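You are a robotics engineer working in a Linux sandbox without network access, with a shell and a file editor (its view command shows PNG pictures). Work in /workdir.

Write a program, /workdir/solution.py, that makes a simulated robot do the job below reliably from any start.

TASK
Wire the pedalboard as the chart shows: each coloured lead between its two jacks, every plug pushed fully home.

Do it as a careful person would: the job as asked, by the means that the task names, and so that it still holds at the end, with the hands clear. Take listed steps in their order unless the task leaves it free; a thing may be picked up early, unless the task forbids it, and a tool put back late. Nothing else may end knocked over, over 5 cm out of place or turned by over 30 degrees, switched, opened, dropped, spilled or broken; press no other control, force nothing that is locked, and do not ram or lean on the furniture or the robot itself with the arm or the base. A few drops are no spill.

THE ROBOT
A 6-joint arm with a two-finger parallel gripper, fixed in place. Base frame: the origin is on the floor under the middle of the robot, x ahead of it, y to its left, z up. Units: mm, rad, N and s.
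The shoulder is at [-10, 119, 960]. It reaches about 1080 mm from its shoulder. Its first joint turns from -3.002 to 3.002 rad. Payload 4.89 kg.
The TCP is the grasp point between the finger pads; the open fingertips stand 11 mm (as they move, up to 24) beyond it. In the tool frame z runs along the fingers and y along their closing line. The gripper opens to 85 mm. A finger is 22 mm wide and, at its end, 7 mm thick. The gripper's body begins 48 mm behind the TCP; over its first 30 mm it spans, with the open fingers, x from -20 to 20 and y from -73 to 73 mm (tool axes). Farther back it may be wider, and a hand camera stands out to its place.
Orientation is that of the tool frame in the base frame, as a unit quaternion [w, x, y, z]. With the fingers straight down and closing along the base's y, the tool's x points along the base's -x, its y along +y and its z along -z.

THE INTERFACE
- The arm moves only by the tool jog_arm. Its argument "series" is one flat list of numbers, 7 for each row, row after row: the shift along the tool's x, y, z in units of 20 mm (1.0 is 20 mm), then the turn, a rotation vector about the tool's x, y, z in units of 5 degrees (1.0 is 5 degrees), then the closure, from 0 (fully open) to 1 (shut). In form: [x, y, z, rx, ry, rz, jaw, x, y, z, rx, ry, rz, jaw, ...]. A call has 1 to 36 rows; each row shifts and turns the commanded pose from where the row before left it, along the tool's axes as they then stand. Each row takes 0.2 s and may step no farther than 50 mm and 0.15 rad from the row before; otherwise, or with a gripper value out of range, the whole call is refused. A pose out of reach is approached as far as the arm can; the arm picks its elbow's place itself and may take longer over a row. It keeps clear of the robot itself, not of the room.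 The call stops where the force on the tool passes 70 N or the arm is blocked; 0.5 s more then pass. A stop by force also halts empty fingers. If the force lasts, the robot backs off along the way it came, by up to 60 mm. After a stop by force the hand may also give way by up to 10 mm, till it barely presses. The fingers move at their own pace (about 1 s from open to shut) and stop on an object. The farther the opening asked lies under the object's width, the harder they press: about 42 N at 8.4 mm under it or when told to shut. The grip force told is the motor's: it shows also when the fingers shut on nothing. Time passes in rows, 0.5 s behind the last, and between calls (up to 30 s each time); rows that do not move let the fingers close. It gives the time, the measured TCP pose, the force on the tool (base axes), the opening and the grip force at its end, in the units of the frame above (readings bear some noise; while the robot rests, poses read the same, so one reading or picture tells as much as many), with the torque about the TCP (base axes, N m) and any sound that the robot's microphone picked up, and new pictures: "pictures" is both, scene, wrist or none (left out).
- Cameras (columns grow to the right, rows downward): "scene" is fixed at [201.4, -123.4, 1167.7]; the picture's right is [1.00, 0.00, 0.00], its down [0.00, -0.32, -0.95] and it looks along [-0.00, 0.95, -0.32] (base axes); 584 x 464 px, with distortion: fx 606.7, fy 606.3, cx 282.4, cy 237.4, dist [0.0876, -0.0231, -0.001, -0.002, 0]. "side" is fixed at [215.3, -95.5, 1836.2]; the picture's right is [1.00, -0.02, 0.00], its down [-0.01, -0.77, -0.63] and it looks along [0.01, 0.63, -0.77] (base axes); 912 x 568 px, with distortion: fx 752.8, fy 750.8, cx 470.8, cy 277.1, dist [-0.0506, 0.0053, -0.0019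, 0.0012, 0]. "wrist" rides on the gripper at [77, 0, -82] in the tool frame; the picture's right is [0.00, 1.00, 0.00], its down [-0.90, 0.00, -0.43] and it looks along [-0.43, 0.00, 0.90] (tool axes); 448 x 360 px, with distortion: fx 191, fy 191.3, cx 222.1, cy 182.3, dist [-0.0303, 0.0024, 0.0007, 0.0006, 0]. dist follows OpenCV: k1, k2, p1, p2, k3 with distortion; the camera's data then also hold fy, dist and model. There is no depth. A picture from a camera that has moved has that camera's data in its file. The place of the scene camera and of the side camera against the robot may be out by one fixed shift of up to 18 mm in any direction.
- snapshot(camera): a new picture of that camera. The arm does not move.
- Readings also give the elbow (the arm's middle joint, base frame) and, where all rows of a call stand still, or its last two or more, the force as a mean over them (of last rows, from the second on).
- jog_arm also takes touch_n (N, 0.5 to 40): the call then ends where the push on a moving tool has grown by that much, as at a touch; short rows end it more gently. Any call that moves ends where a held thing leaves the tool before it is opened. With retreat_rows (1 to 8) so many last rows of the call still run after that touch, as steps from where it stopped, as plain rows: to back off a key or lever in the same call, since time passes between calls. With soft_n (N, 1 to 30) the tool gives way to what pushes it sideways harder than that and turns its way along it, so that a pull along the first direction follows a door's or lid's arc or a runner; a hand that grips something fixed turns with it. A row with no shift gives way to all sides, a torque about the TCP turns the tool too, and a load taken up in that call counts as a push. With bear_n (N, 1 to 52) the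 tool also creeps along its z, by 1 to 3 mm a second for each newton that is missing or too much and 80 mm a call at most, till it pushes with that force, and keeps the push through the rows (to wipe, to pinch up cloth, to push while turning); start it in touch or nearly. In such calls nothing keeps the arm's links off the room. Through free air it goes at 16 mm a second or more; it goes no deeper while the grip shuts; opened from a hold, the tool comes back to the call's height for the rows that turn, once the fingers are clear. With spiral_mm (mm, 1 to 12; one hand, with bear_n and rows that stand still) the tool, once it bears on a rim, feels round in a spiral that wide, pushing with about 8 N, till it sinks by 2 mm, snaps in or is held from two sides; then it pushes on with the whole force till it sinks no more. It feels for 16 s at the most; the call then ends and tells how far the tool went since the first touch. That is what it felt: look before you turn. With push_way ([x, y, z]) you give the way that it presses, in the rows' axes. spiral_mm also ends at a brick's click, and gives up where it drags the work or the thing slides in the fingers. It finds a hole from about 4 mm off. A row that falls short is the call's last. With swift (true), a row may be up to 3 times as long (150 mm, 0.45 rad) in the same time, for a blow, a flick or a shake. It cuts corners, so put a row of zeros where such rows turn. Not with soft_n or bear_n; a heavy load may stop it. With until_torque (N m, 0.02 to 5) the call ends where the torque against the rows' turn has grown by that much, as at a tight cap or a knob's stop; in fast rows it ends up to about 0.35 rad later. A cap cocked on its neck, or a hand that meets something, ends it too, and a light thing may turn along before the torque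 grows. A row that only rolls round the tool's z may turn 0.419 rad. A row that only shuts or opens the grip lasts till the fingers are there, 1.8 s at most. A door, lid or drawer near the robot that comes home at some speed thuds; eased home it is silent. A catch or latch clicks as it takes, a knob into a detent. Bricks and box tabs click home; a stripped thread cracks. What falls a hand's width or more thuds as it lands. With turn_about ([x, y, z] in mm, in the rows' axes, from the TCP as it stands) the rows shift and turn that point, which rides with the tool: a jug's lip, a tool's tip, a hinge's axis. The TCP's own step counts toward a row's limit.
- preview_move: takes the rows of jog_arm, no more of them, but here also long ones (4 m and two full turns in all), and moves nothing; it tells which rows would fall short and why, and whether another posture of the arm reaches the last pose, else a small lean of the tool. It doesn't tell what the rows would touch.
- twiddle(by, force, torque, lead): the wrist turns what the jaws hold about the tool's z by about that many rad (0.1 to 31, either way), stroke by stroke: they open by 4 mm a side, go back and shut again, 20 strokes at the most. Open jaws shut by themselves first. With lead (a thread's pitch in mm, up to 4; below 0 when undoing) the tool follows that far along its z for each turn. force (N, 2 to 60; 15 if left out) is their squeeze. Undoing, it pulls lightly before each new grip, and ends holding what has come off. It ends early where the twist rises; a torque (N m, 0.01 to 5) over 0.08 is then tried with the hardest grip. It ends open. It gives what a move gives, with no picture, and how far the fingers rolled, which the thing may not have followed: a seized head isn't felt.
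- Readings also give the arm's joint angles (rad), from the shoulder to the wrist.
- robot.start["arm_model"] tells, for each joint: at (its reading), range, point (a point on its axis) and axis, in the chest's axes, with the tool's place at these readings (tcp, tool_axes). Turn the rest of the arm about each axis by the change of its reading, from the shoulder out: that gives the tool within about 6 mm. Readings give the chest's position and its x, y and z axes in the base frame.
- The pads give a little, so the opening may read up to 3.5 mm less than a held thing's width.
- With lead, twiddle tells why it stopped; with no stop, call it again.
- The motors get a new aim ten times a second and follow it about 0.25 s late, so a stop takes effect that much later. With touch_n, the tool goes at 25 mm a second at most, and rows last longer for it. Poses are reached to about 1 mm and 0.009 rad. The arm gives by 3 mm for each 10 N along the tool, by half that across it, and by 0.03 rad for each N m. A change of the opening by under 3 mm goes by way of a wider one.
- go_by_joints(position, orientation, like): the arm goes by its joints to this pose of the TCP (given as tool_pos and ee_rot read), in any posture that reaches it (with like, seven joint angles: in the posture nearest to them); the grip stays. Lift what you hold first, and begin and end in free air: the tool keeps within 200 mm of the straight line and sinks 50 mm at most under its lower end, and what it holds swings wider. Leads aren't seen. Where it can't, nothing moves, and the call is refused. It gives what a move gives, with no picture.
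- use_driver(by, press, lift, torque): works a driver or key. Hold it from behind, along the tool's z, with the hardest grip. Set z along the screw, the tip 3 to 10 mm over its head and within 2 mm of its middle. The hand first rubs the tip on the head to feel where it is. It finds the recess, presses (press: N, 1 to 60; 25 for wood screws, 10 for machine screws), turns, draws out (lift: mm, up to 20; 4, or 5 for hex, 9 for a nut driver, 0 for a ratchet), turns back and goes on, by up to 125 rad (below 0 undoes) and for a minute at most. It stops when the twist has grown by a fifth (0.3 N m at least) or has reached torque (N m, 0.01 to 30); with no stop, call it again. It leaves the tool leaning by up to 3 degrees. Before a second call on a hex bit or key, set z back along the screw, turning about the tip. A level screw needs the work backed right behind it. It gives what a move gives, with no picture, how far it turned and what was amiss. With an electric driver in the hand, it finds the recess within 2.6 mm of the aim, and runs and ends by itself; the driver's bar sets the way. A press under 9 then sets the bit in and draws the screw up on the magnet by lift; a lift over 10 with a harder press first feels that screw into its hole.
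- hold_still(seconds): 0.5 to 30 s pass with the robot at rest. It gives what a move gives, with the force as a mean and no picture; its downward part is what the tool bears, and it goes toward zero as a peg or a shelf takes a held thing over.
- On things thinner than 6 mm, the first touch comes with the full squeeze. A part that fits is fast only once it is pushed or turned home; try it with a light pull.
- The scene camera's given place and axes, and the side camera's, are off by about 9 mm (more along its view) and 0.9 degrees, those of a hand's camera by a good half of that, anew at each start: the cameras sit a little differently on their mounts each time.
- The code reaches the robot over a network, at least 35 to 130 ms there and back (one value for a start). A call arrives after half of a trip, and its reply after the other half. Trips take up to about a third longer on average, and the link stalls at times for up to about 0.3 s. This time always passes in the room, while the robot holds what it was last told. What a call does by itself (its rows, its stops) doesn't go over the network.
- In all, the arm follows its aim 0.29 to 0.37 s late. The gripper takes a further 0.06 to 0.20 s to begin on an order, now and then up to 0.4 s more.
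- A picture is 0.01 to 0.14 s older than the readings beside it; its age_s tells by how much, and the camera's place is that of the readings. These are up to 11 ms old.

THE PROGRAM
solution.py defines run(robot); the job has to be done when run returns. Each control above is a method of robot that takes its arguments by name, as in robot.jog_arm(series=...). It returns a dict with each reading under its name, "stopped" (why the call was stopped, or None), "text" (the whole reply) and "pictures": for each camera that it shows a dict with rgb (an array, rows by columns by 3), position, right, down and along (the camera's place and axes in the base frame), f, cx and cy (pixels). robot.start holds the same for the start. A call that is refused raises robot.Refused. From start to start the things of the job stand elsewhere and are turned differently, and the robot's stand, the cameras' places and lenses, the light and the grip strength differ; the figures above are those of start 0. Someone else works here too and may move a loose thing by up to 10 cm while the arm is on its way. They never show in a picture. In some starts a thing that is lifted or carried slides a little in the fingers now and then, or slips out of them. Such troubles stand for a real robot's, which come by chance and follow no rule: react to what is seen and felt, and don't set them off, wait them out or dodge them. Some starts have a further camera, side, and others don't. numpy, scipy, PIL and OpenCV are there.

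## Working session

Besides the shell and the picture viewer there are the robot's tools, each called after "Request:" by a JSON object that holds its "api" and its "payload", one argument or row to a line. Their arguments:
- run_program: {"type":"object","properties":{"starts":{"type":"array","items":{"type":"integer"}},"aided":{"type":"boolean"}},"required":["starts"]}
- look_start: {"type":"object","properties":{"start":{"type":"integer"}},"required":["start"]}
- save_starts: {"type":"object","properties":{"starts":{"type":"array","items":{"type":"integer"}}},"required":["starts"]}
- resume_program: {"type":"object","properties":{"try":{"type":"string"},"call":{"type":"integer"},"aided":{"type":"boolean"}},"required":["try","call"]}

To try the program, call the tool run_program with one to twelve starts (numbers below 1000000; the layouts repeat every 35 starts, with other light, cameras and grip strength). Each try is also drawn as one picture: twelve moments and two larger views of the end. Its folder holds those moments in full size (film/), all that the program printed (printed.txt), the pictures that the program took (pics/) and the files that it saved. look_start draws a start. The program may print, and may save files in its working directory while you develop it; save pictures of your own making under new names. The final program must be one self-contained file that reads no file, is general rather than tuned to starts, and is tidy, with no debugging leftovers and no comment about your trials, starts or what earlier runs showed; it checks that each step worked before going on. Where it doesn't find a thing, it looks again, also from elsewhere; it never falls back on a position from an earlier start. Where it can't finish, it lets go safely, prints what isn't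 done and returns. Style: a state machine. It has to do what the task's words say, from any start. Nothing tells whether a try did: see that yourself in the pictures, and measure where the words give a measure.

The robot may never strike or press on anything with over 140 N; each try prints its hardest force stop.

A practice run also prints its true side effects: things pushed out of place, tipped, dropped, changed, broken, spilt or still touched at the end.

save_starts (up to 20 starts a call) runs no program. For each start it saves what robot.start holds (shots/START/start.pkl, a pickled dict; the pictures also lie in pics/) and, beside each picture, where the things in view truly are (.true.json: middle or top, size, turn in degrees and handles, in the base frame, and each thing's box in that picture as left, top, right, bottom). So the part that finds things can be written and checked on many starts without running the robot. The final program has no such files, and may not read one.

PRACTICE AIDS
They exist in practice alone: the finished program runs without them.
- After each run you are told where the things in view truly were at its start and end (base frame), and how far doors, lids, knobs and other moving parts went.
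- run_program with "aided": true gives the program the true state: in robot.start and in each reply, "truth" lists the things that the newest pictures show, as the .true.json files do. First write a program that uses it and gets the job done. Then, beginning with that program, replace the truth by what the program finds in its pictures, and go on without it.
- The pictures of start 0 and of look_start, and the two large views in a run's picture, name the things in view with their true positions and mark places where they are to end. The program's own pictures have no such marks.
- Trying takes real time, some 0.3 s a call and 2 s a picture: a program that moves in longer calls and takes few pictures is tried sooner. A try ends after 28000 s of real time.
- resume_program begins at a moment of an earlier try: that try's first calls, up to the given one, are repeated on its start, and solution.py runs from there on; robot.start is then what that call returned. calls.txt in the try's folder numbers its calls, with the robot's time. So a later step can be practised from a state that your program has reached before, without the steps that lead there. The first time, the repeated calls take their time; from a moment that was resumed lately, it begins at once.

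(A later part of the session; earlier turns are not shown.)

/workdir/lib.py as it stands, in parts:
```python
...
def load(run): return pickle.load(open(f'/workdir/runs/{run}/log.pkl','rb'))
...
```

View /workdir/runs/022_start126/film.png

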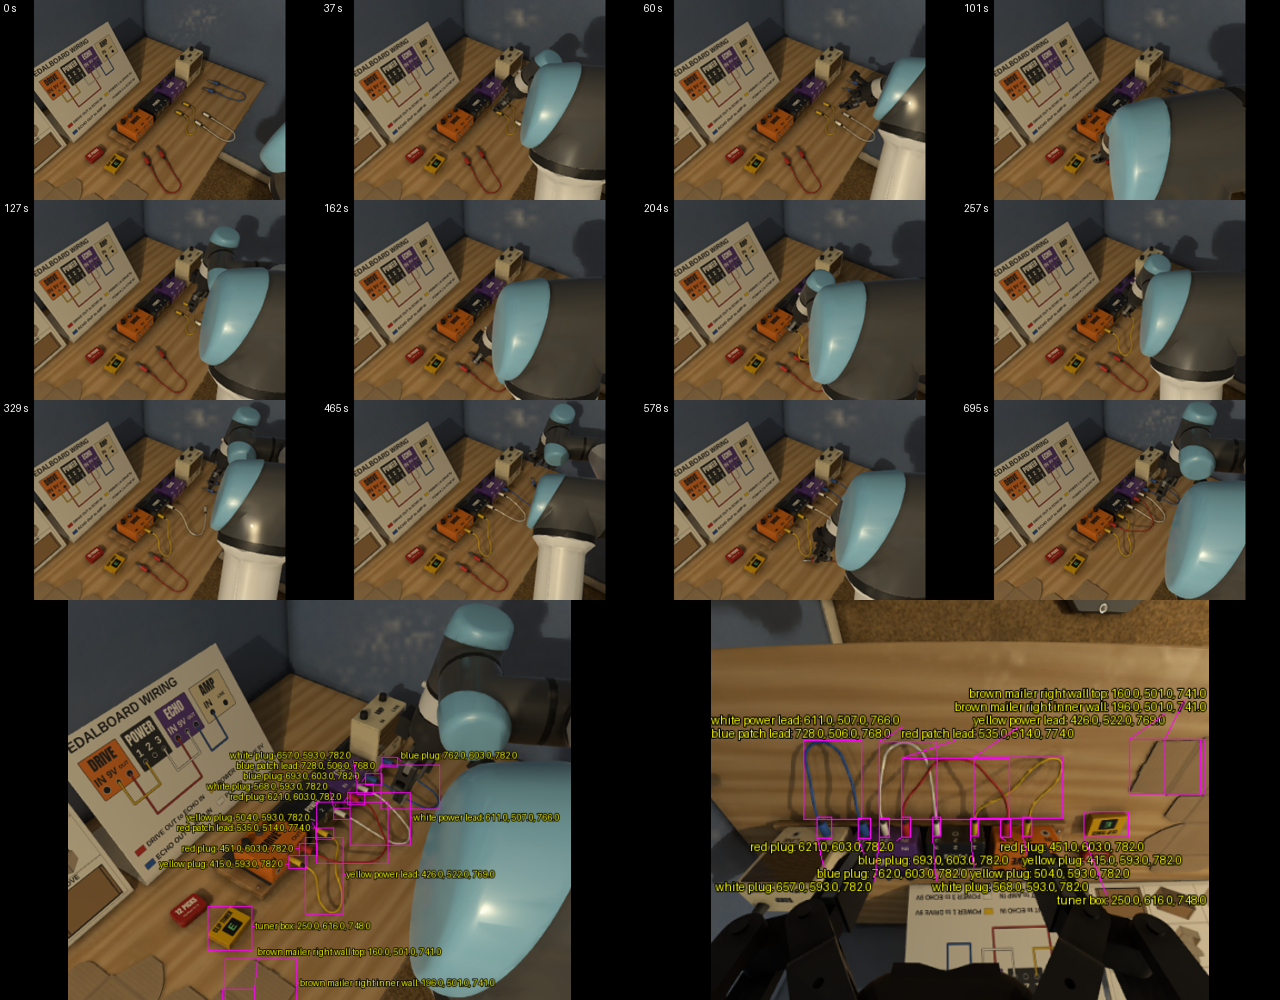

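Request:
{"api": "run_program", "payload": {
  "starts": [324,325,326,327,328,329,330,331,332,333,334,335]
}}

```text
start 324: the program ran to its end; ended at 788 s after 539 calls; force stops 0; side effects: none; picture: runs/023_start324/film.png
truly, at the start (base frame, mm): red patch lead middle [95.0, 592.0, 743.0]; red plug middle [1.0, 636.0, 747.0], turned 48.0 degrees; red plug middle [42.0, 680.0, 747.0], turned 48.0 degrees; blue patch lead middle [331.0, 821.0, 743.0]; blue plug middle [257.0, 894.0, 747.0], turned 28.0 degrees; blue plug middle [310.0, 922.0, 747.0], turned 28.0 degrees; yellow power lead middle [212.0, 677.0, 743.0]; yellow plug middle [119.0, 677.0, 745.0], turned 71.0 degrees; yellow plug middle [138.0, 734.0, 745.0], turned 71.0 degrees; white power lead middle [279.0, 727.0, 743.0]; white plug middle [200.0, 777.0, 745.0], turned 40.0 degrees; white plug middle [246.0, 815.0, 745.0], turned 40.0 degrees
truly, at the end (base frame, mm): red patch lead middle [113.0, 704.0, 772.0]; red plug middle [-1.0, 710.0, 782.0], turned 46.0 degrees; red plug middle [119.0, 830.0, 782.0], turned 46.0 degrees; blue patch lead middle [263.0, 837.0, 768.0]; blue plug middle [170.0, 881.0, 782.0], turned 45.0 degrees; blue plug middle [218.0, 930.0, 782.0], turned 45.0 degrees; yellow power lead middle [72.0, 647.0, 768.0]; yellow plug middle [-20.0, 677.0, 782.0], turned 45.0 degrees; yellow plug middle [43.0, 740.0, 782.0], turned 45.0 degrees; white power lead middle [180.0, 757.0, 763.0]; white plug middle [88.0, 785.0, 782.0], turned 45.0 degrees; white plug middle [152.0, 849.0, 782.0], turned 46.0 degrees; tuner box middle [-153.0, 577.0, 748.0], turned 50.0 degrees; brown mailer right inner wall middle [-109.0, 458.0, 741.0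], turned to -0.0 degrees (shut 90.0, open 0.0)
truly, parts that move: brown mailer right inner wall turns from 90 (shut) to 0 (open) degrees: -0 at the start, -0 to -0 on the way, -0 at the end; brown mailer right wall top turns from 90 (shut) to 0 (open) degrees: -0 at the start, -0 to -0 on the way, -0 at the end; brown mailer right outer wall turns from 90 (shut) to 0 (open) degrees: -0 at the start, -0 to -0 on the way, -0 at the end
All leads are wired and pushed home.
moves 12 snaps 8

start 325: the program ran to its end; ended at 803 s after 527 calls; force stops 0; side effects: none; picture: runs/023_start325/film.png
truly, at the start (base frame, mm): red patch lead middle [338.0, 474.0, 743.0]; red plug middle [325.0, 577.0, 747.0], turned -10.0 degrees; red plug middle [384.0, 567.0, 747.0], turned -10.0 degrees; blue patch lead middle [743.0, 411.0, 743.0]; blue plug middle [700.0, 507.0, 747.0], turned 6.0 degrees; blue plug middle [766.0, 512.0, 747.0], turned 5.0 degrees; yellow power lead middle [531.0, 452.0, 743.0]; yellow plug middle [485.0, 533.0, 745.0], turned 11.0 degrees; yellow plug middle [544.0, 544.0, 745.0], turned 11.0 degrees; white power lead middle [691.0, 524.0, 743.0]; white plug middle [672.0, 616.0, 745.0], turned -7.0 degrees; white plug middle [732.0, 608.0, 745.0], turned -7.0 degrees; brown mailer right inner wall middle [196.0, 551.0, 741.0], turned to -0.0 degrees (shut 90.0, open 0.0); brown mailer right wall top middle [160.0, 551.0, 741.0], turned to -0.0 degrees (shut 90.0, open 0.0); tuner box middle [250.0, 666.0, 748.0], turned 5.0 degrees; brown mailer right front ear middle [108.0, 467.0, 741.0], turned to -0.0 degrees (shut 90.0, open 0.0)
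truly, at the end (base frame, mm): red patch lead middle [536.0, 564.0, 772.0]; red plug middle [451.0, 653.0, 782.0], turned 0.0 degrees; red plug middle [621.0, 653.0, 782.0], turned 0.0 degrees; blue patch lead middle [728.0, 556.0, 767.0]; blue plug middle [693.0, 653.0, 782.0], turned 0.0 degrees; blue plug middle [762.0, 653.0, 782.0], turned 0.0 degrees; yellow power lead middle [458.0, 557.0, 765.0]; yellow plug middle [415.0, 643.0, 782.0], turned 0.0 degrees; yellow plug middle [504.0, 642.0, 782.0], turned 0.0 degrees; white power lead middle [612.0, 557.0, 765.0]; white plug middle [568.0, 642.0, 782.0], turned 0.0 degrees; white plug middle [657.0, 642.0, 782.0], turned 0.0 degrees; tuner box middle [250.0, 666.0, 748.0], turned 5.0 degrees; brown mailer right inner wall middle [196.0, 551.0, 741.0], turned to -0.0 degrees (shut 90.0, open 0.0)
truly, parts that move: brown mailer right inner wall turns from 90 (shut) to 0 (open) degrees: -0 at the start, -0 to -0 on the way, -0 at the end; brown mailer right wall top turns from 90 (shut) to 0 (open) degrees: -0 at the start, -0 to -0 on the way, -0 at the end; brown mailer right front ear turns from 90 (shut) to 0 (open) degrees: -0 at the start, -0 to -0 on the way, -0 at the end; brown mailer right outer wall turns from 90 (shut) to 0 (open) degrees: -0 at the start, -0 to -0 on the way, -0 at the end
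All leads are wired and pushed home.
moves 13 snaps 8

start 326: the program ran to its end; ended at 664 s after 464 calls; force stops 0; side effects: none; picture: runs/023_start326/film.png
truly, at the start (base frame, mm): red patch lead middle [425.0, 506.0, 743.0]; red plug middle [395.0, 605.0, 747.0], turned 0.0 degrees; red plug middle [455.0, 604.0, 747.0], turned 0.0 degrees; blue patch lead middle [742.0, 411.0, 743.0]; blue plug middle [705.0, 508.0, 747.0], turned 4.0 degrees; blue plug middle [765.0, 512.0, 747.0], turned 4.0 degrees; yellow power lead middle [554.0, 441.0, 745.0]; yellow plug middle [508.0, 522.0, 745.0], turned 14.0 degrees; yellow plug middle [564.0, 533.0, 746.0], turned 9.0 degrees; white power lead middle [583.0, 516.0, 743.0]; white plug middle [557.0, 606.0, 745.0], turned -2.0 degrees; white plug middle [617.0, 604.0, 745.0], turned -2.0 degrees
truly, at the end (base frame, mm): red patch lead middle [535.0, 564.0, 771.0]; red plug middle [451.0, 653.0, 782.0], turned 0.0 degrees; red plug middle [621.0, 653.0, 782.0], turned 0.0 degrees; blue patch lead middle [727.0, 556.0, 767.0]; blue plug middle [693.0, 653.0, 782.0], turned 0.0 degrees; blue plug middle [762.0, 653.0, 782.0], turned 0.0 degrees; yellow power lead middle [459.0, 557.0, 768.0]; yellow plug middle [415.0, 643.0, 782.0], turned 0.0 degrees; yellow plug middle [504.0, 643.0, 782.0], turned 0.0 degrees; white power lead middle [613.0, 557.0, 767.0]; white plug middle [568.0, 643.0, 782.0], turned 0.0 degrees; white plug middle [657.0, 643.0, 782.0], turned 0.0 degrees; tuner box middle [250.0, 666.0, 748.0], turned 5.0 degrees; brown mailer right inner wall middle [196.0, 551.0, 741.0], turned to -0.0 degrees (shut 90.0, open 0.0)
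truly, parts that move: brown mailer right inner wall turns from 90 (shut) to 0 (open) degrees: -0 at the start, -0 to -0 on the way, -0 at the end; brown mailer right wall top turns from 90 (shut) to 0 (open) degrees: -0 at the start, -0 to -0 on the way, -0 at the end; brown mailer right outer wall turns from 90 (shut) to 0 (open) degrees: -0 at the start, -0 to -0 on the way, -0 at the end
All leads are wired and pushed home.
moves 11 snaps 8

start 327: the program ran to its end; ended at 675 s after 453 calls; force stops 0; side effects: none; picture: runs/023_start327/film.png
truly, at the start (base frame, mm): red patch lead middle [128.0, 567.0, 743.0]; red plug middle [29.0, 597.0, 747.0], turned 56.0 degrees; red plug middle [63.0, 647.0, 747.0], turned 56.0 degrees; blue patch lead middle [340.0, 806.0, 745.0]; blue plug middle [248.0, 850.0, 747.0], turned 48.0 degrees; blue plug middle [284.0, 894.0, 747.0], turned 48.0 degrees; yellow power lead middle [169.0, 668.0, 743.0]; yellow plug middle [79.0, 693.0, 745.0], turned 56.0 degrees; yellow plug middle [113.0, 742.0, 745.0], turned 56.0 degrees; white power lead middle [307.0, 753.0, 744.0]; white plug middle [213.0, 743.0, 745.0], turned 78.0 degrees; white plug middle [227.0, 799.0, 746.0], turned 79.0 degrees; brown mailer right inner wall middle [-109.0, 458.0, 741.0], turned to -0.0 degrees (shut 90.0, open 0.0); brown mailer right wall top middle [-135.0, 432.0, 741.0], turned to -0.0 degrees (shut 90.0, open 0.0); brown mailer right outer wall middle [-162.0, 406.0, 741.0], turned to -0.0 degrees (shut 90.0, open 0.0); brown mailer right front ear middle [-113.0, 336.0, 741.0], turned to -0.0 degrees (shut 90.0, open 0.0)
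truly, at the end (base frame, mm): red patch lead middle [121.0, 707.0, 770.0]; red plug middle [-1.0, 710.0, 782.0], turned 45.0 degrees; red plug middle [119.0, 830.0, 782.0], turned 45.0 degrees; blue patch lead middle [244.0, 825.0, 768.0]; blue plug middle [170.0, 881.0, 782.0], turned 45.0 degrees; blue plug middle [219.0, 930.0, 782.0], turned 45.0 degrees; yellow power lead middle [71.0, 648.0, 765.0]; yellow plug middle [-20.0, 677.0, 782.0], turned 45.0 degrees; yellow plug middle [43.0, 740.0, 782.0], turned 45.0 degrees; white power lead middle [187.0, 765.0, 765.0]; white plug middle [89.0, 785.0, 782.0], turned 45.0 degrees; white plug middle [152.0, 848.0, 782.0], turned 45.0 degrees; tuner box middle [-153.0, 577.0, 748.0], turned 50.0 degrees; brown mailer right inner wall middle [-109.0, 458.0, 741.0], turned to -0.0 degrees (shut 90.0, open 0.0)
truly, parts that move: brown mailer right inner wall turns from 90 (shut) to 0 (open) degrees: -0 at the start, -0 to -0 on the way, -0 at the end; brown mailer right wall top turns from 90 (shut) to 0 (open) degrees: -0 at the start, -0 to -0 on the way, -0 at the end; brown mailer right outer wall turns from 90 (shut) to 0 (open) degrees: -0 at the start, -0 to -0 on the way, -0 at the end; brown mailer right front ear turns from 90 (shut) to 0 (open) degrees: -0 at the start, -0 to -0 on the way, -0 at the end
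All leads are wired and pushed home.
moves 11 snaps 8

start 328: the program ran to its end; ended at 768 s after 539 calls; force stops 0; side effects: none; picture: runs/023_start328/film.png
truly, at the start (base frame, mm): red patch lead middle [374.0, 404.0, 743.0]; red plug middle [321.0, 493.0, 747.0], turned 14.0 degrees; red plug middle [379.0, 507.0, 747.0], turned 14.0 degrees; blue patch lead middle [599.0, 343.0, 743.0]; blue plug middle [592.0, 446.0, 747.0], turned -13.0 degrees; blue plug middle [650.0, 433.0, 747.0], turned -13.0 degrees; yellow power lead middle [524.0, 402.0, 743.0]; yellow plug middle [465.0, 474.0, 745.0], turned 20.0 degrees; yellow plug middle [521.0, 495.0, 745.0], turned 20.0 degrees; white power lead middle [604.0, 463.0, 743.0]; white plug middle [566.0, 548.0, 745.0], turned 6.0 degrees; white plug middle [625.0, 554.0, 745.0], turned 6.0 degrees; brown mailer right inner wall middle [146.0, 501.0, 741.0], turned to -0.0 degrees (shut 90.0, open 0.0); brown mailer right wall top middle [110.0, 501.0, 741.0], turned to -0.0 degrees (shut 90.0, open 0.0); brown mailer right outer wall middle [73.0, 501.0, 741.0], turned to -0.0 degrees (shut 90.0, open 0.0); tuner box middle [200.0, 616.0, 748.0], turned 5.0 degrees
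truly, at the end (base frame, mm): red patch lead middle [485.0, 514.0, 772.0]; red plug middle [401.0, 603.0, 782.0], turned 0.0 degrees; red plug middle [571.0, 603.0, 782.0], turned 0.0 degrees; blue patch lead middle [678.0, 506.0, 767.0]; blue plug middle [643.0, 603.0, 782.0], turned 0.0 degrees; blue plug middle [712.0, 603.0, 782.0], turned 0.0 degrees; yellow power lead middle [410.0, 507.0, 768.0]; yellow plug middle [365.0, 593.0, 782.0], turned 0.0 degrees; yellow plug middle [454.0, 592.0, 782.0], turned 1.0 degrees; white power lead middle [562.0, 507.0, 765.0]; white plug middle [518.0, 592.0, 782.0], turned 0.0 degrees; white plug middle [607.0, 592.0, 782.0], turned 1.0 degrees; tuner box middle [200.0, 616.0, 748.0], turned 5.0 degrees; brown mailer right inner wall middle [146.0, 501.0, 741.0], turned to -0.0 degrees (shut 90.0, open 0.0)
truly, parts that move: brown mailer right inner wall turns from 90 (shut) to 0 (open) degrees: -0 at the start, -0 to -0 on the way, -0 at the end; brown mailer right wall top turns from 90 (shut) to 0 (open) degrees: -0 at the start, -0 to -0 on the way, -0 at the end; brown mailer right outer wall turns from 90 (shut) to 0 (open) degrees: -0 at the start, -0 to -0 on the way, -0 at the end
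All leads are wired and pushed home.
moves 13 snaps 8

start 329: the program ran to its end; ended at 676 s after 467 calls; force stops 0; side effects: none; picture: runs/023_start329/film.png
truly, at the start (base frame, mm): red patch lead middle [50.0, 548.0, 743.0]; red plug middle [-20.0, 623.0, 747.0], turned 26.0 degrees; red plug middle [33.0, 650.0, 747.0], turned 26.0 degrees; blue patch lead middle [385.0, 814.0, 743.0]; blue plug middle [306.0, 881.0, 747.0], turned 32.0 degrees; blue plug middle [357.0, 913.0, 747.0], turned 33.0 degrees; yellow power lead middle [206.0, 651.0, 743.0]; yellow plug middle [123.0, 694.0, 745.0], turned 44.0 degrees; yellow plug middle [167.0, 735.0, 745.0], turned 44.0 degrees; white power lead middle [258.0, 718.0, 743.0]; white plug middle [197.0, 789.0, 745.0], turned 22.0 degrees; white plug middle [252.0, 812.0, 745.0], turned 22.0 degrees
truly, at the end (base frame, mm): red patch lead middle [156.0, 742.0, 772.0]; red plug middle [34.0, 745.0, 782.0], turned 45.0 degrees; red plug middle [154.0, 865.0, 782.0], turned 45.0 degrees; blue patch lead middle [299.0, 873.0, 767.0]; blue plug middle [205.0, 916.0, 782.0], turned 45.0 degrees; blue plug middle [254.0, 965.0, 782.0], turned 45.0 degrees; yellow power lead middle [108.0, 683.0, 769.0]; yellow plug middle [16.0, 713.0, 782.0], turned 45.0 degrees; yellow plug middle [79.0, 775.0, 782.0], turned 45.0 degrees; white power lead middle [215.0, 791.0, 765.0]; white plug middle [124.0, 821.0, 782.0], turned 45.0 degrees; white plug middle [187.0, 884.0, 782.0], turned 45.0 degrees; tuner box middle [-117.0, 612.0, 748.0], turned 50.0 degrees; brown mailer right inner wall middle [-74.0, 493.0, 741.0], turned to -0.0 degrees (shut 90.0, open 0.0)
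truly, parts that move: brown mailer right inner wall turns from 90 (shut) to 0 (open) degrees: -0 at the start, -0 to -0 on the way, -0 at the end; brown mailer right wall top turns from 90 (shut) to 0 (open) degrees: -0 at the start, -0 to -0 on the way, -0 at the end; brown mailer right outer wall turns from 90 (shut) to 0 (open) degrees: -0 at the start, -0 to -0 on the way, -0 at the end
All leads are wired and pushed home.
moves 11 snaps 8

start 330: the program ran to its end; ended at 687 s after 472 calls; force stops 0; side effects: none; picture: runs/023_start330/film.png
truly, at the start (base frame, mm): red patch lead middle [462.0, 416.0, 744.0]; red plug middle [407.0, 504.0, 747.0], turned 15.0 degrees; red plug middle [465.0, 520.0, 747.0], turned 14.0 degrees; blue patch lead middle [831.0, 362.0, 743.0]; blue plug middle [774.0, 448.0, 747.0], turned 16.0 degrees; blue plug middle [831.0, 465.0, 747.0], turned 16.0 degrees; yellow power lead middle [492.0, 435.0, 743.0]; yellow plug middle [516.0, 526.0, 745.0], turned -34.0 degrees; yellow plug middle [566.0, 492.0, 745.0], turned -33.0 degrees; white power lead middle [709.0, 445.0, 743.0]; white plug middle [704.0, 538.0, 745.0], turned -15.0 degrees; white plug middle [762.0, 523.0, 745.0], turned -15.0 degrees
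truly, at the end (base frame, mm): red patch lead middle [585.0, 514.0, 771.0]; red plug middle [501.0, 603.0, 782.0], turned 0.0 degrees; red plug middle [671.0, 603.0, 782.0], turned 0.0 degrees; blue patch lead middle [777.0, 505.0, 767.0]; blue plug middle [743.0, 603.0, 782.0], turned 0.0 degrees; blue plug middle [812.0, 603.0, 782.0], turned 0.0 degrees; yellow power lead middle [509.0, 507.0, 768.0]; yellow plug middle [465.0, 593.0, 782.0], turned 0.0 degrees; yellow plug middle [554.0, 592.0, 782.0], turned 1.0 degrees; white power lead middle [662.0, 507.0, 764.0]; white plug middle [618.0, 592.0, 782.0], turned 0.0 degrees; white plug middle [707.0, 592.0, 781.0], turned 2.0 degrees; tuner box middle [300.0, 616.0, 748.0], turned 5.0 degrees; brown mailer right inner wall middle [246.0, 501.0, 741.0], turned to -0.0 degrees (shut 90.0, open 0.0)
truly, parts that move: brown mailer right inner wall turns from 90 (shut) to 0 (open) degrees: -0 at the start, -0 to -0 on the way, -0 at the end; brown mailer right wall top turns from 90 (shut) to 0 (open) degrees: -0 at the start, -0 to -0 on the way, -0 at the end; brown mailer right outer wall turns from 90 (shut) to 0 (open) degrees: -0 at the start, -0 to -0 on the way, -0 at the end
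All leads are wired and pushed home.
moves 11 snaps 8

start 331: the program ran to its end; ended at 712 s after 465 calls; force stops 0; side effects: none; picture: runs/023_start331/film.png
truly, at the start (base frame, mm): red patch lead middle [194.0, 598.0, 745.0]; red plug middle [90.0, 586.0, 747.0], turned 81.0 degrees; red plug middle [104.0, 644.0, 747.0], turned 81.0 degrees; blue patch lead middle [397.0, 761.0, 743.0]; blue plug middle [345.0, 850.0, 747.0], turned 13.0 degrees; blue plug middle [404.0, 864.0, 747.0], turned 13.0 degrees; yellow power lead middle [207.0, 612.0, 745.0]; yellow plug middle [142.0, 683.0, 745.0], turned 24.0 degrees; yellow plug middle [202.0, 704.0, 745.0], turned 22.0 degrees; white power lead middle [292.0, 693.0, 743.0]; white plug middle [237.0, 769.0, 745.0], turned 18.0 degrees; white plug middle [294.0, 787.0, 745.0], turned 18.0 degrees; plectrum tin middle [-153.0, 626.0, 748.0], turned 38.0 degrees; brown mailer right lid wing middle [-225.0, 510.0, 741.0], turned to 0.0 degrees (shut 90.0, open 0.0); tuner box middle [-82.0, 577.0, 748.0], turned 50.0 degrees; brown mailer right back ear middle [-161.0, 454.0, 741.0], turned to 0.0 degrees (shut 90.0, open 0.0)
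truly, at the end (base frame, mm): red patch lead middle [192.0, 707.0, 772.0]; red plug middle [69.0, 710.0, 782.0], turned 45.0 degrees; red plug middle [189.0, 830.0, 782.0], turned 45.0 degrees; blue patch lead middle [334.0, 838.0, 768.0]; blue plug middle [240.0, 881.0, 782.0], turned 45.0 degrees; blue plug middle [289.0, 930.0, 782.0], turned 46.0 degrees; yellow power lead middle [143.0, 647.0, 769.0]; yellow plug middle [51.0, 677.0, 782.0], turned 45.0 degrees; yellow plug middle [114.0, 740.0, 782.0], turned 45.0 degrees; white power lead middle [251.0, 756.0, 766.0]; white plug middle [159.0, 785.0, 782.0], turned 45.0 degrees; white plug middle [222.0, 848.0, 782.0], turned 45.0 degrees; tuner box middle [-82.0, 577.0, 748.0], turned 50.0 degrees; brown mailer right inner wall middle [-39.0, 458.0, 741.0], turned to -0.0 degrees (shut 90.0, open 0.0)
truly, parts that move: brown mailer right lid wing turns from 90 (shut) to 0 (open) degrees: 0 at the start, 0 to 0 on the way, 0 at the end; brown mailer right back ear turns from 90 (shut) to 0 (open) degrees: 0 at the start, 0 to 0 on the way, 0 at the end; brown mailer right inner wall turns from 90 (shut) to 0 (open) degrees: -0 at the start, -0 to -0 on the way, -0 at the end; brown mailer right wall top turns from 90 (shut) to 0 (open) degrees: -0 at the start, -0 to -0 on the way, -0 at the end; brown mailer right outer wall turns from 90 (shut) to 0 (open) degrees: -0 at the start, -0 to -0 on the way, -0 at the end
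All leads are wired and pushed home.
moves 11 snaps 8

start 332: the program ran to its end; ended at 697 s after 480 calls; force stops 0; side effects: none; picture: runs/023_start332/film.png
truly, at the start (base frame, mm): red patch lead middle [197.0, 512.0, 743.0]; red plug middle [93.0, 519.0, 747.0], turned 70.0 degrees; red plug middle [115.0, 575.0, 747.0], turned 67.0 degrees; blue patch lead middle [438.0, 824.0, 743.0]; blue plug middle [334.0, 819.0, 747.0], turned 76.0 degrees; blue plug middle [349.0, 877.0, 747.0], turned 76.0 degrees; yellow power lead middle [185.0, 602.0, 743.0]; yellow plug middle [118.0, 666.0, 745.0], turned 28.0 degrees; yellow plug middle [171.0, 694.0, 745.0], turned 28.0 degrees; white power lead middle [263.0, 689.0, 743.0]; white plug middle [195.0, 753.0, 745.0], turned 28.0 degrees; white plug middle [248.0, 782.0, 745.0], turned 28.0 degrees; plectrum tin middle [-188.0, 591.0, 748.0], turned 38.0 degrees; tuner box middle [-117.0, 542.0, 748.0], turned 50.0 degrees; brown mailer right lid wing middle [-260.0, 475.0, 741.0], turned to 0.0 degrees (shut 90.0, open 0.0); brown mailer right back ear middle [-196.0, 419.0, 741.0], turned to 0.0 degrees (shut 90.0, open 0.0)
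truly, at the end (base frame, mm): red patch lead middle [156.0, 672.0, 772.0]; red plug middle [34.0, 675.0, 782.0], turned 45.0 degrees; red plug middle [154.0, 795.0, 782.0], turned 45.0 degrees; blue patch lead middle [298.0, 801.0, 768.0]; blue plug middle [205.0, 846.0, 782.0], turned 45.0 degrees; blue plug middle [254.0, 895.0, 782.0], turned 45.0 degrees; yellow power lead middle [107.0, 613.0, 766.0]; yellow plug middle [16.0, 642.0, 782.0], turned 45.0 degrees; yellow plug middle [79.0, 705.0, 782.0], turned 46.0 degrees; white power lead middle [216.0, 721.0, 766.0]; white plug middle [124.0, 750.0, 782.0], turned 46.0 degrees; white plug middle [187.0, 813.0, 782.0], turned 45.0 degrees; tuner box middle [-117.0, 542.0, 748.0], turned 50.0 degrees; brown mailer right inner wall middle [-74.0, 422.0, 741.0], turned to -0.0 degrees (shut 90.0, open 0.0); brown mailer right wall top middle [-100.0, 397.0, 741.0], turned to -0.0 degrees (shut 90.0, open 0.0)
truly, parts that move: brown mailer right lid wing turns from 90 (shut) to 0 (open) degrees: 0 at the start, 0 to 0 on the way, 0 at the end; brown mailer right back ear turns from 90 (shut) to 0 (open) degrees: 0 at the start, 0 to 0 on the way, 0 at the end; brown mailer right inner wall turns from 90 (shut) to 0 (open) degrees: -0 at the start, -0 to -0 on the way, -0 at the end; brown mailer right wall top turns from 90 (shut) to 0 (open) degrees: -0 at the start, -0 to -0 on the way, -0 at the end; brown mailer right outer wall turns from 90 (shut) to 0 (open) degrees: -0 at the start, -0 to -0 on the way, -0 at the end
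All leads are wired and pushed home.
moves 11 snaps 8

start 333: the program ran to its end; ended at 788 s after 545 calls; force stops 0; side effects: none; picture: runs/023_start333/film.png
truly, at the start (base frame, mm): red patch lead middle [76.0, 506.0, 743.0]; red plug middle [-24.0, 533.0, 747.0], turned 58.0 degrees; red plug middle [8.0, 584.0, 747.0], turned 58.0 degrees; blue patch lead middle [271.0, 766.0, 743.0]; blue plug middle [202.0, 844.0, 747.0], turned 25.0 degrees; blue plug middle [256.0, 869.0, 747.0], turned 25.0 degrees; yellow power lead middle [151.0, 568.0, 743.0]; yellow plug middle [71.0, 616.0, 745.0], turned 40.0 degrees; yellow plug middle [117.0, 655.0, 745.0], turned 40.0 degrees; white power lead middle [177.0, 686.0, 743.0]; white plug middle [88.0, 714.0, 745.0], turned 54.0 degrees; white plug middle [123.0, 763.0, 745.0], turned 55.0 degrees
truly, at the end (base frame, mm): red patch lead middle [85.0, 672.0, 770.0]; red plug middle [-37.0, 675.0, 782.0], turned 45.0 degrees; red plug middle [83.0, 795.0, 782.0], turned 45.0 degrees; blue patch lead middle [228.0, 802.0, 768.0]; blue plug middle [134.0, 846.0, 782.0], turned 45.0 degrees; blue plug middle [183.0, 895.0, 782.0], turned 46.0 degrees; yellow power lead middle [34.0, 611.0, 766.0]; yellow plug middle [-55.0, 642.0, 782.0], turned 45.0 degrees; yellow plug middle [8.0, 705.0, 782.0], turned 45.0 degrees; white power lead middle [146.0, 721.0, 767.0]; white plug middle [53.0, 750.0, 782.0], turned 45.0 degrees; white plug middle [116.0, 813.0, 782.0], turned 45.0 degrees; tuner box middle [-188.0, 542.0, 748.0], turned 50.0 degrees; brown mailer right inner wall middle [-145.0, 422.0, 741.0], turned to -0.0 degrees (shut 90.0, open 0.0)
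truly, parts that move: brown mailer right inner wall turns from 90 (shut) to 0 (open) degrees: -0 at the start, -0 to -0 on the way, -0 at the end; brown mailer right wall top turns from 90 (shut) to 0 (open) degrees: -0 at the start, -0 to -0 on the way, -0 at the end; brown mailer right outer wall turns from 90 (shut) to 0 (open) degrees: -0 at the start, -0 to -0 on the way, -0 at the end
All leads are wired and pushed home.
moves 12 snaps 8

start 334: the program ran to its end; ended at 682 s after 465 calls; force stops 0; side effects: none; picture: runs/023_start334/film.png
truly, at the start (base frame, mm): red patch lead middle [431.0, 418.0, 743.0]; red plug middle [442.0, 521.0, 747.0], turned -23.0 degrees; red plug middle [497.0, 497.0, 747.0], turned -23.0 degrees; blue patch lead middle [858.0, 450.0, 743.0]; blue plug middle [788.0, 527.0, 747.0], turned 25.0 degrees; blue plug middle [843.0, 552.0, 747.0], turned 25.0 degrees; yellow power lead middle [538.0, 437.0, 743.0]; yellow plug middle [546.0, 530.0, 745.0], turned -24.0 degrees; yellow plug middle [601.0, 506.0, 745.0], turned -24.0 degrees; white power lead middle [716.0, 394.0, 743.0]; white plug middle [663.0, 471.0, 745.0], turned 17.0 degrees; white plug middle [720.0, 488.0, 745.0], turned 17.0 degrees
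truly, at the end (base frame, mm): red patch lead middle [586.0, 515.0, 772.0]; red plug middle [501.0, 603.0, 782.0], turned 0.0 degrees; red plug middle [671.0, 603.0, 782.0], turned 0.0 degrees; blue patch lead middle [777.0, 506.0, 767.0]; blue plug middle [743.0, 603.0, 782.0], turned 0.0 degrees; blue plug middle [812.0, 603.0, 782.0], turned 0.0 degrees; yellow power lead middle [509.0, 507.0, 768.0]; yellow plug middle [465.0, 593.0, 782.0], turned 0.0 degrees; yellow plug middle [554.0, 593.0, 782.0], turned 0.0 degrees; white power lead middle [662.0, 507.0, 765.0]; white plug middle [618.0, 593.0, 782.0], turned 0.0 degrees; white plug middle [707.0, 593.0, 782.0], turned 0.0 degrees; tuner box middle [300.0, 616.0, 748.0], turned 5.0 degrees; brown mailer right inner wall middle [246.0, 501.0, 741.0], turned to -0.0 degrees (shut 90.0, open 0.0)
truly, parts that move: brown mailer right inner wall turns from 90 (shut) to 0 (open) degrees: -0 at the start, -0 to -0 on the way, -0 at the end; brown mailer right wall top turns from 90 (shut) to 0 (open) degrees: -0 at the start, -0 to -0 on the way, -0 at the end; brown mailer right lid wing turns from 90 (shut) to 0 (open) degrees: 0 at the start, 0 to 0 on the way, 0 at the end; brown mailer right outer wall turns from 90 (shut) to 0 (open) degrees: -0 at the start, -0 to -0 on the way, -0 at the end; brown mailer front wall turns from 90 (shut) to 0 (open) degrees: 0 at the start, 0 to 0 on the way, 0 at the end
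All leads are wired and pushed home.
moves 11 snaps 8

start 335: the program ran to its end; ended at 692 s after 474 calls; force stops 0; side effects: none; picture: runs/023_start335/film.png
truly, at the start (base frame, mm): red patch lead middle [397.0, 353.0, 743.0]; red plug middle [379.0, 454.0, 747.0], turned -7.0 degrees; red plug middle [439.0, 447.0, 747.0], turned -7.0 degrees; blue patch lead middle [853.0, 380.0, 743.0]; blue plug middle [782.0, 456.0, 747.0], turned 26.0 degrees; blue plug middle [836.0, 482.0, 747.0], turned 26.0 degrees; yellow power lead middle [538.0, 408.0, 743.0]; yellow plug middle [481.0, 481.0, 745.0], turned 19.0 degrees; yellow plug middle [537.0, 501.0, 745.0], turned 19.0 degrees; white power lead middle [673.0, 426.0, 743.0]; white plug middle [648.0, 516.0, 745.0], turned -3.0 degrees; white plug middle [708.0, 513.0, 745.0], turned -3.0 degrees
truly, at the end (base frame, mm): red patch lead middle [535.0, 465.0, 771.0]; red plug middle [451.0, 553.0, 782.0], turned 0.0 degrees; red plug middle [621.0, 553.0, 782.0], turned 0.0 degrees; blue patch lead middle [727.0, 456.0, 768.0]; blue plug middle [693.0, 553.0, 782.0], turned 0.0 degrees; blue plug middle [762.0, 553.0, 782.0], turned 0.0 degrees; yellow power lead middle [459.0, 457.0, 769.0]; yellow plug middle [415.0, 543.0, 782.0], turned 0.0 degrees; yellow plug middle [504.0, 543.0, 782.0], turned 0.0 degrees; white power lead middle [612.0, 457.0, 765.0]; white plug middle [568.0, 543.0, 781.0], turned 0.0 degrees; white plug middle [657.0, 543.0, 782.0], turned 1.0 degrees; tuner box middle [250.0, 566.0, 748.0], turned 5.0 degrees; brown mailer right inner wall middle [196.0, 451.0, 741.0], turned to -0.0 degrees (shut 90.0, open 0.0)
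truly, parts that move: brown mailer right inner wall turns from 90 (shut) to 0 (open) degrees: -0 at the start, -0 to -0 on the way, -0 at the end; brown mailer right wall top turns from 90 (shut) to 0 (open) degrees: -0 at the start, -0 to -0 on the way, -0 at the end; brown mailer right outer wall turns from 90 (shut) to 0 (open) degrees: -0 at the start, -0 to -0 on the way, -0 at the end
All leads are wired and pushed home.
moves 11 snaps 8
```

```bash
cd /workdir && ./an.sh 023; df -h /workdir | tail -1; cat an.sh
```

```text
== 023_start324
[107] S8+0 r(-182,-88,7,h1,p0)  | y(-23,-111,6,h28,p0) -> DRIVE 9V t20 o22 c0 | G10.5 [0.3 0 0.9] | E21 P2 12.4 snap
[442] S1+7 r(12,-131,7,h-62,p0)  | r(12,-131,7,h-62,p0) -> ECHO IN t20 o25 c4 slide [-20 6] | G13.9 [1.1 0 -0.3] | E8 P4 19.6 NOSNAP>put_back put_back>lay
== 023_start325
== 023_start326
== 023_start327
== 023_start328
== 023_start329
[149] S7+1 y(2,-95,6,h-48,p0)  | y(2,-95,6,h-48,p0) -> POWER 1 t20 o22 c0 | G10.5 [0.6 0 0.9] | E8 P2 10.1 snap
== 023_start330
== 023_start331
== 023_start332
[189] S6+2   | w(84,-60,6,h-15,p0) -> POWER 3 t20 o22 c0 | G10.8 [2.3 0 -0.9] | E9 P2 10.7 snap
== 023_start333
[147] S7+1 y(10,-115,6,h-61,p0)  | y(10,-115,6,h-61,p0) -> POWER 1 t20 o22 c0 | G11.0 [0.1 0 1.1] | E39>put_back put_back>lay
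== 023_start334
== 023_start335
[107] S8+0 r(-184,-117,7,h3,p0)  | y(-55,-74,5,h22,p0) -> DRIVE 9V t20 o22 c0 | G10.6 [-1 0 0.6] | E9 P2 10.2 snap
/dev/vda        252G   11G   71G  13% /
#!/bin/bash
# only odd lines of traces
R=$(ls runs | grep "^$1" | paste -sd,)
./tr.sh $R | python -c "
import sys,re
for l in sys.stdin:
    l=l.rstrip(); m=re.search(r' c(\d+)',l); e=re.search(r'\| E(\d+)',l); p=re.search(r' P(\d+) ',l); s=re.search(r'S(\d)\+(\d)',l)
    if l.startswith('==') or not l.startswith('[') or re.search(r'FAIL|MOVED|NOSNAP|\| scan|[a-z0-9]>[a-z]|=',l) or (m and int(m[1])>40) or (e and int(e[1])>7) or (p and int(p[1])>2) or (s and int(s[1])+int(s[2])!=8): print(l[:260])
"
```

```bash
cd /workdir && grep -n "" runs/023_start324/trace.txt | sed -n '1,200p' | awk -F'[][]' '($2>=100 && $2<=165) || ($2>=440 && $2<=500)' | cut -c1-230; echo; awk -F'[][]' '($2>=145 && $2<=260)' runs/023_start333/trace.txt | cut -c1-230; cat t7.py
```

```text
17:[107] scan>choose y(-23,-111,6,h28,p0) y(31,-84,6,h29,p0) w(104,-97,6,h-4,p0) w(164,-103,6,h-4,p0) b(225,-65,7,h-15,p0) b(283,-82,7,h-16,p0) r(-242,-86,7,h9,p0) r(-182,-88,7,h1,p0) 
18:[107] choose>approach y(-23,-111,6,h28,p0) -> DRIVE 9V tilt 20 about -0 roll 0 open 22.0 cost 0
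19:[110] approach>grasp y(-23,-111,6,h28,p0) -> DRIVE 9V tilt 20 about -0 roll 0 open 22.0 cost 0
20:[115] grasp>lift open 10.5 grip 35.4 dfront [0.3 0.  0.9]
21:[117] lift>carry tip [ 87.2 -90.4  26. ] F [-0.   0.6 -0.4] open 10.5 calls 2 
22:[120] carry>enter tip [-1.3 -3.4  0. ] F [-0.2 -1.1 -0.1] open 10.5 calls 3 
23:[141] enter>press tip [0.1 5.5 1. ] F [ 2.8 -6.5  0.2] open 10.5 calls 21 
24:[143] press>release tip [-0.1 12.4 -0.8] F [  3.1 -23.2  -1.3] open 10.5 calls 2 heard: snap
25:[146] release>scan 
26:[164] scan>choose y(25,-74,6,h-48,p0) w(104,-97,7,h-3,p2) w(164,-103,6,h-4,p0) b(225,-65,7,h-15,p0) b(283,-81,7,h-16,p0) r(-242,-87,7,h9,p0) r(-181,-88,7,h1,p0) D9=-1.0
27:[164] choose>approach y(25,-74,6,h-48,p0) -> POWER 1 tilt 20 about -0 roll 0 open 22.0 cost 0
87:[442] scan>choose r(12,-131,7,h-62,p0) D9=-1.0 P1=-0.4 P3=-0.5 E9=-0.9 EO=-1.3 AI=-2.6 DO=-0.7
88:[442] choose>approach r(12,-131,7,h-62,p0) -> ECHO IN tilt 20 about -0 roll 0 open 25.0 cost 4 slide [-20.   6.]
89:[445] approach>grasp r(12,-131,7,h-62,p0) -> ECHO IN tilt 20 about -0 roll 0 open 25.0 cost 4 slide [-20.   6.]
90:[450] grasp>lift open 13.9 grip 36.0 dfront [ 1.1 -0.  -0.3]
91:[454] lift>carry tip [ -55.5 -104.8   31.2] F [-1.   0.4 -0.5] open 13.9 calls 4 
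92:[457] carry>enter tip [-0.5 -4.5  0.3] F [-0.8  0.6 -0.1] open 13.6 calls 3 
93:[465] enter>press tip [-0.2  6.7 -1.9] F [-0.8  0.2 -0.9] open 13.6 calls 8 
94:[469] press>put_back tip [-0.1 19.6 -1.1] F [-1.   1.1  2.9] open 13.6 calls 4 
95:[471] put_back>lay 
96:[474] lay>release 
97:[477] release>scan 
98:[495] scan>choose r(101,-157,7,h-12,p0) D9=-0.9 P1=-0.4 P3=-0.2 E9=-0.5 EO=-1.3 AI=-2.6 DO=-0.5
99:[495] choose>approach r(101,-157,7,h-12,p0) -> ECHO IN tilt 38 about -0 roll 0 open 25.0 cost 31 slide [15. -3.]
100:[498] approach>grasp r(101,-157,7,h-12,p0) -> ECHO IN tilt 38 about -0 roll 0 open 25.0 cost 32 slide [15. -3.]

[147] scan>choose y(10,-115,6,h-61,p0) w(30,-63,6,h11,p0) w(90,-53,6,h12,p0) b(200,-61,7,h-19,p0) b(256,-82,7,h-20,p0) r(-241,-116,7,h13,p0) r(-184,-103,7,h8,p0) D9=-0.4
[147] choose>approach y(10,-115,6,h-61,p0) -> POWER 1 tilt 20 about -0 roll 0 open 22.0 cost 0
[150] approach>grasp y(10,-115,6,h-61,p0) -> POWER 1 tilt 20 about -0 roll 0 open 22.0 cost 0
[154] grasp>lift open 11.0 grip 36.9 dfront [ 0.1 -0.   1.1]
[156] lift>carry tip [  61.9 -103.    25.4] F [ 0.4 -0.2 -0.6] open 11.0 calls 2 
[159] carry>enter tip [-0.8 -4.1 -0. ] F [ 1.  -0.6 -0.1] open 11.0 calls 3 
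[198] enter>put_back tip [-1.9  0.1 -2.6] F [-0.1 -0.8 -1. ] open 11.0 calls 39 
[200] put_back>lay 
[203] lay>release 
[206] release>scan 
[224] scan>choose y(-24,-113,6,h-40,p0) w(30,-63,6,h12,p0) w(90,-53,6,h12,p0) b(200,-61,7,h-19,p0) b(256,-82,7,h-20,p0) r(-241,-116,7,h12,p0) r(-185,-103,7,h8,p0) D9=-0.9
[224] choose>approach y(-24,-113,6,h-40,p0) -> POWER 1 tilt 20 about -0 roll 0 open 22.0 cost 0
[227] approach>grasp y(-24,-113,6,h-40,p0) -> POWER 1 tilt 20 about -0 roll 0 open 22.0 cost 0
[232] grasp>lift open 10.8 grip 37.3 dfront [0.2 0.  0.2]
[234] lift>carry tip [ 22.6 -95.8  26. ] F [ 0.3 -0.4  0. ] open 10.8 calls 2 
[237] carry>enter tip [-0.5 -5.4 -0.8] F [0.1 0.3 0.2] open 10.8 calls 3 
[240] enter>press tip [-0.1  5.3 -0.1] F [-0.5  0.9  0.9] open 10.8 calls 3 
[242] press>release tip [ 0.4 10.2 -0.4] F [ 0.4 -0.7 -1. ] open 10.8 calls 2 heard: snap
[245] release>scan 
from lib import *
import sys
ims=[]
for run,n0 in eval(sys.argv[1]):
    L,Bk=blocks(run); B,m=note(L)
    i0=[i for i,b in enumerate(Bk) if b['n']==n0 and b['state']=='scan'][0]
    for b in Bk[i0+1:]:
        if b['state'] in('scan',): break
        if b['state'] in('lift','carry','press'):
            for x in b['pics']: ims.append(cv2.resize(bright(x[2]['rgb'],1.7)[120:260,172:272],None,fx=3,fy=3,interpolation=cv2.INTER_CUBIC))
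        if b['state']=='enter':
            h=b['note']['hold']; H=Hold(**h); mk=MAKES[b['note']['plug']['colour']]; out=[]
            for mm,kw,r in b['calls']:
                if 'touch_n' in kw:
                    tip=(np.array(r['tool_pos'])+toolaxes(r)@(H.front+H.way*mk.pin)-B.jack(b['note']['jack']))@B.axes
                    out.append(str(tip.round(1)))
            print(run,n0,' '.join(out))
montage(ims,6)
```

```bash
cd /workdir && export OMP_NUM_THREADS=1 OPENBLAS_NUM_THREADS=1 && python t7.py "[('023_start324',107),('023_start324',442),('023_start333',147),('023_start333',224)]" && python - <<'PY'
import pickle
L=pickle.load(open('/workdir/runs/023_start324/log.pkl','rb'))
C=[e for e in L[1:] if e[0]!='note']
for i in range(457,470):
    n,kw,r,t=C[i]
    print(i+1,t,n,{k:v for k,v in kw.items() if k!='series'},len(kw.get('series',[]))//7, r.get('tool_pos'), r.get('wrist_force'), r.get('stopped'))
    if t=='press' and n=='jog_arm': print('   ', r['text'][:330].replace('\n',' | '))
PY
```

```text
023_start324 107 [ 0.   4.2 -0.4] [ 0.1  4.8 -0.4] [-0.   1.9  1.3] [ 0.2  0.6 -2.6] [2.4 0.9 0.6] [-0.3  4.7  1.2] [0.1 5.5 1. ]
023_start324 442 [-0.3  1.4 -0.4] [-0.2  0.3  1.8] [-0.2  6.7 -1.9]
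023_start333 147 [0.9 4.2 0.6] [0.8 4.7 0.4] [0.3 4.2 1.5] [0.2 4.9 1.7] [ 0.   0.1 -2.7] [0.8 1.9 0.6] [-1.7  0.2  0.3] [-0.2 -0.   4.7] [-0.7 -0.1 -4.8] [1.3 3.9 2. ] [1.3 4.5 2. ] [-1.6  0.3  2.5] [ 1.5  0.1 -2.7] [-1.9  0.1 -2.6]
023_start333 224 [-0.1  5.3 -0.1]
458 enter jog_arm {} 1 [155.4, 792.6, 802.3] [0.3, 0.2, -0.7] None
459 enter jog_arm {'touch_n': 5} 10 [151.1, 797.0, 802.0] [0.5, -0.4, -1.2] stopped in row 9: the force on the tool changed by as much as was asked; the commanded pose now lies on the row's line, as far along as the tool got
460 enter jog_arm {} 2 [155.1, 792.9, 802.9] [0.5, -0.6, -0.1] None
461 enter jog_arm {} 1 [154.9, 792.9, 803.8] [-0.4, 0.1, -0.3] None
462 enter jog_arm {'touch_n': 5} 10 [152.1, 796.0, 803.6] [1.4, -1.4, -0.8] stopped in row 7: the force on the tool changed by as much as was asked; the commanded pose now lies on the row's line, as far along as the tool got
463 enter jog_arm {} 1 [154.9, 793.2, 803.7] [-0.4, -0.2, -0.3] None
464 enter jog_arm {} 1 [155.1, 792.9, 799.7] [0.4, -0.2, -0.1] None
465 enter jog_arm {'touch_n': 5} 10 [147.6, 800.6, 799.8] [-0.7, -0.4, -0.9] None
466 press jog_arm {'touch_n': 19} 27 [140.2, 808.7, 800.5] [-0.3, -2.2, 2.7] stopped in row 17: the force on the tool changed by as much as was asked; the commanded pose now lies on the row's line, as far along as the tool got
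    time: 685.4 | tool_pos: [140.2, 808.7, 800.5] | ee_rot: [-0.067, 0.909, -0.378, -0.16] | wrist_force: [-0.3, -2.2, 2.7] | torque: [-0.12, -0.03, 0.03] | opening: 13.6 | grip_force: 35.6 | joint angles: [1.211, 0.876, 0.0, 1.286, 2.314, 1.257, -1.119] | elbow: [170.5, 306.4, 1232.0] | joints allow a turn about the tool's z of: [4.189, -1.92] | chest
467 press jog_arm {'touch_n': 19} 18 [139.4, 809.8, 801.0] [-0.9, -0.8, 2.7] stopped in row 8: the force on the tool changed by as much as was asked; the commanded pose now lies on the row's line, as far along as the tool got
    time: 687.7 | tool_pos: [139.4, 809.8, 801.0] | ee_rot: [-0.066, 0.91, -0.377, -0.162] | wrist_force: [-0.9, -0.8, 2.7] | torque: [-0.12, -0.11, 0.04] | opening: 13.6 | grip_force: 35.2 | joint angles: [1.211, 0.88, 0.0, 1.281, 2.309, 1.251, -1.121] | elbow: [167.5, 308.5, 1232.5] | joints allow a turn about the tool's z of: [4.189, -1.92] | chest 
468 press jog_arm {'touch_n': 19} 16 [138.7, 810.2, 801.3] [-1.5, 0.1, 2.9] stopped in row 8: the force on the tool changed by as much as was asked; the commanded pose now lies on the row's line, as far along as the tool got
    time: 690.0 | tool_pos: [138.7, 810.2, 801.3] | ee_rot: [-0.068, 0.91, -0.376, -0.16] | wrist_force: [-1.5, 0.1, 2.9] | torque: [-0.1, -0.08, 0.0] | opening: 13.6 | grip_force: 35.4 | joint angles: [1.213, 0.878, 0.0, 1.283, 2.314, 1.253, -1.119] | elbow: [167.5, 308.5, 1232.5] | joints allow a turn about the tool's z of: [4.189, -1.92] | chest pos
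469 press snapshot {'camera': 'wrist'} 0 None None None
470 put_back jog_arm {} 7 [163.1, 786.8, 798.7] [0.2, -0.4, -0.2] None
```

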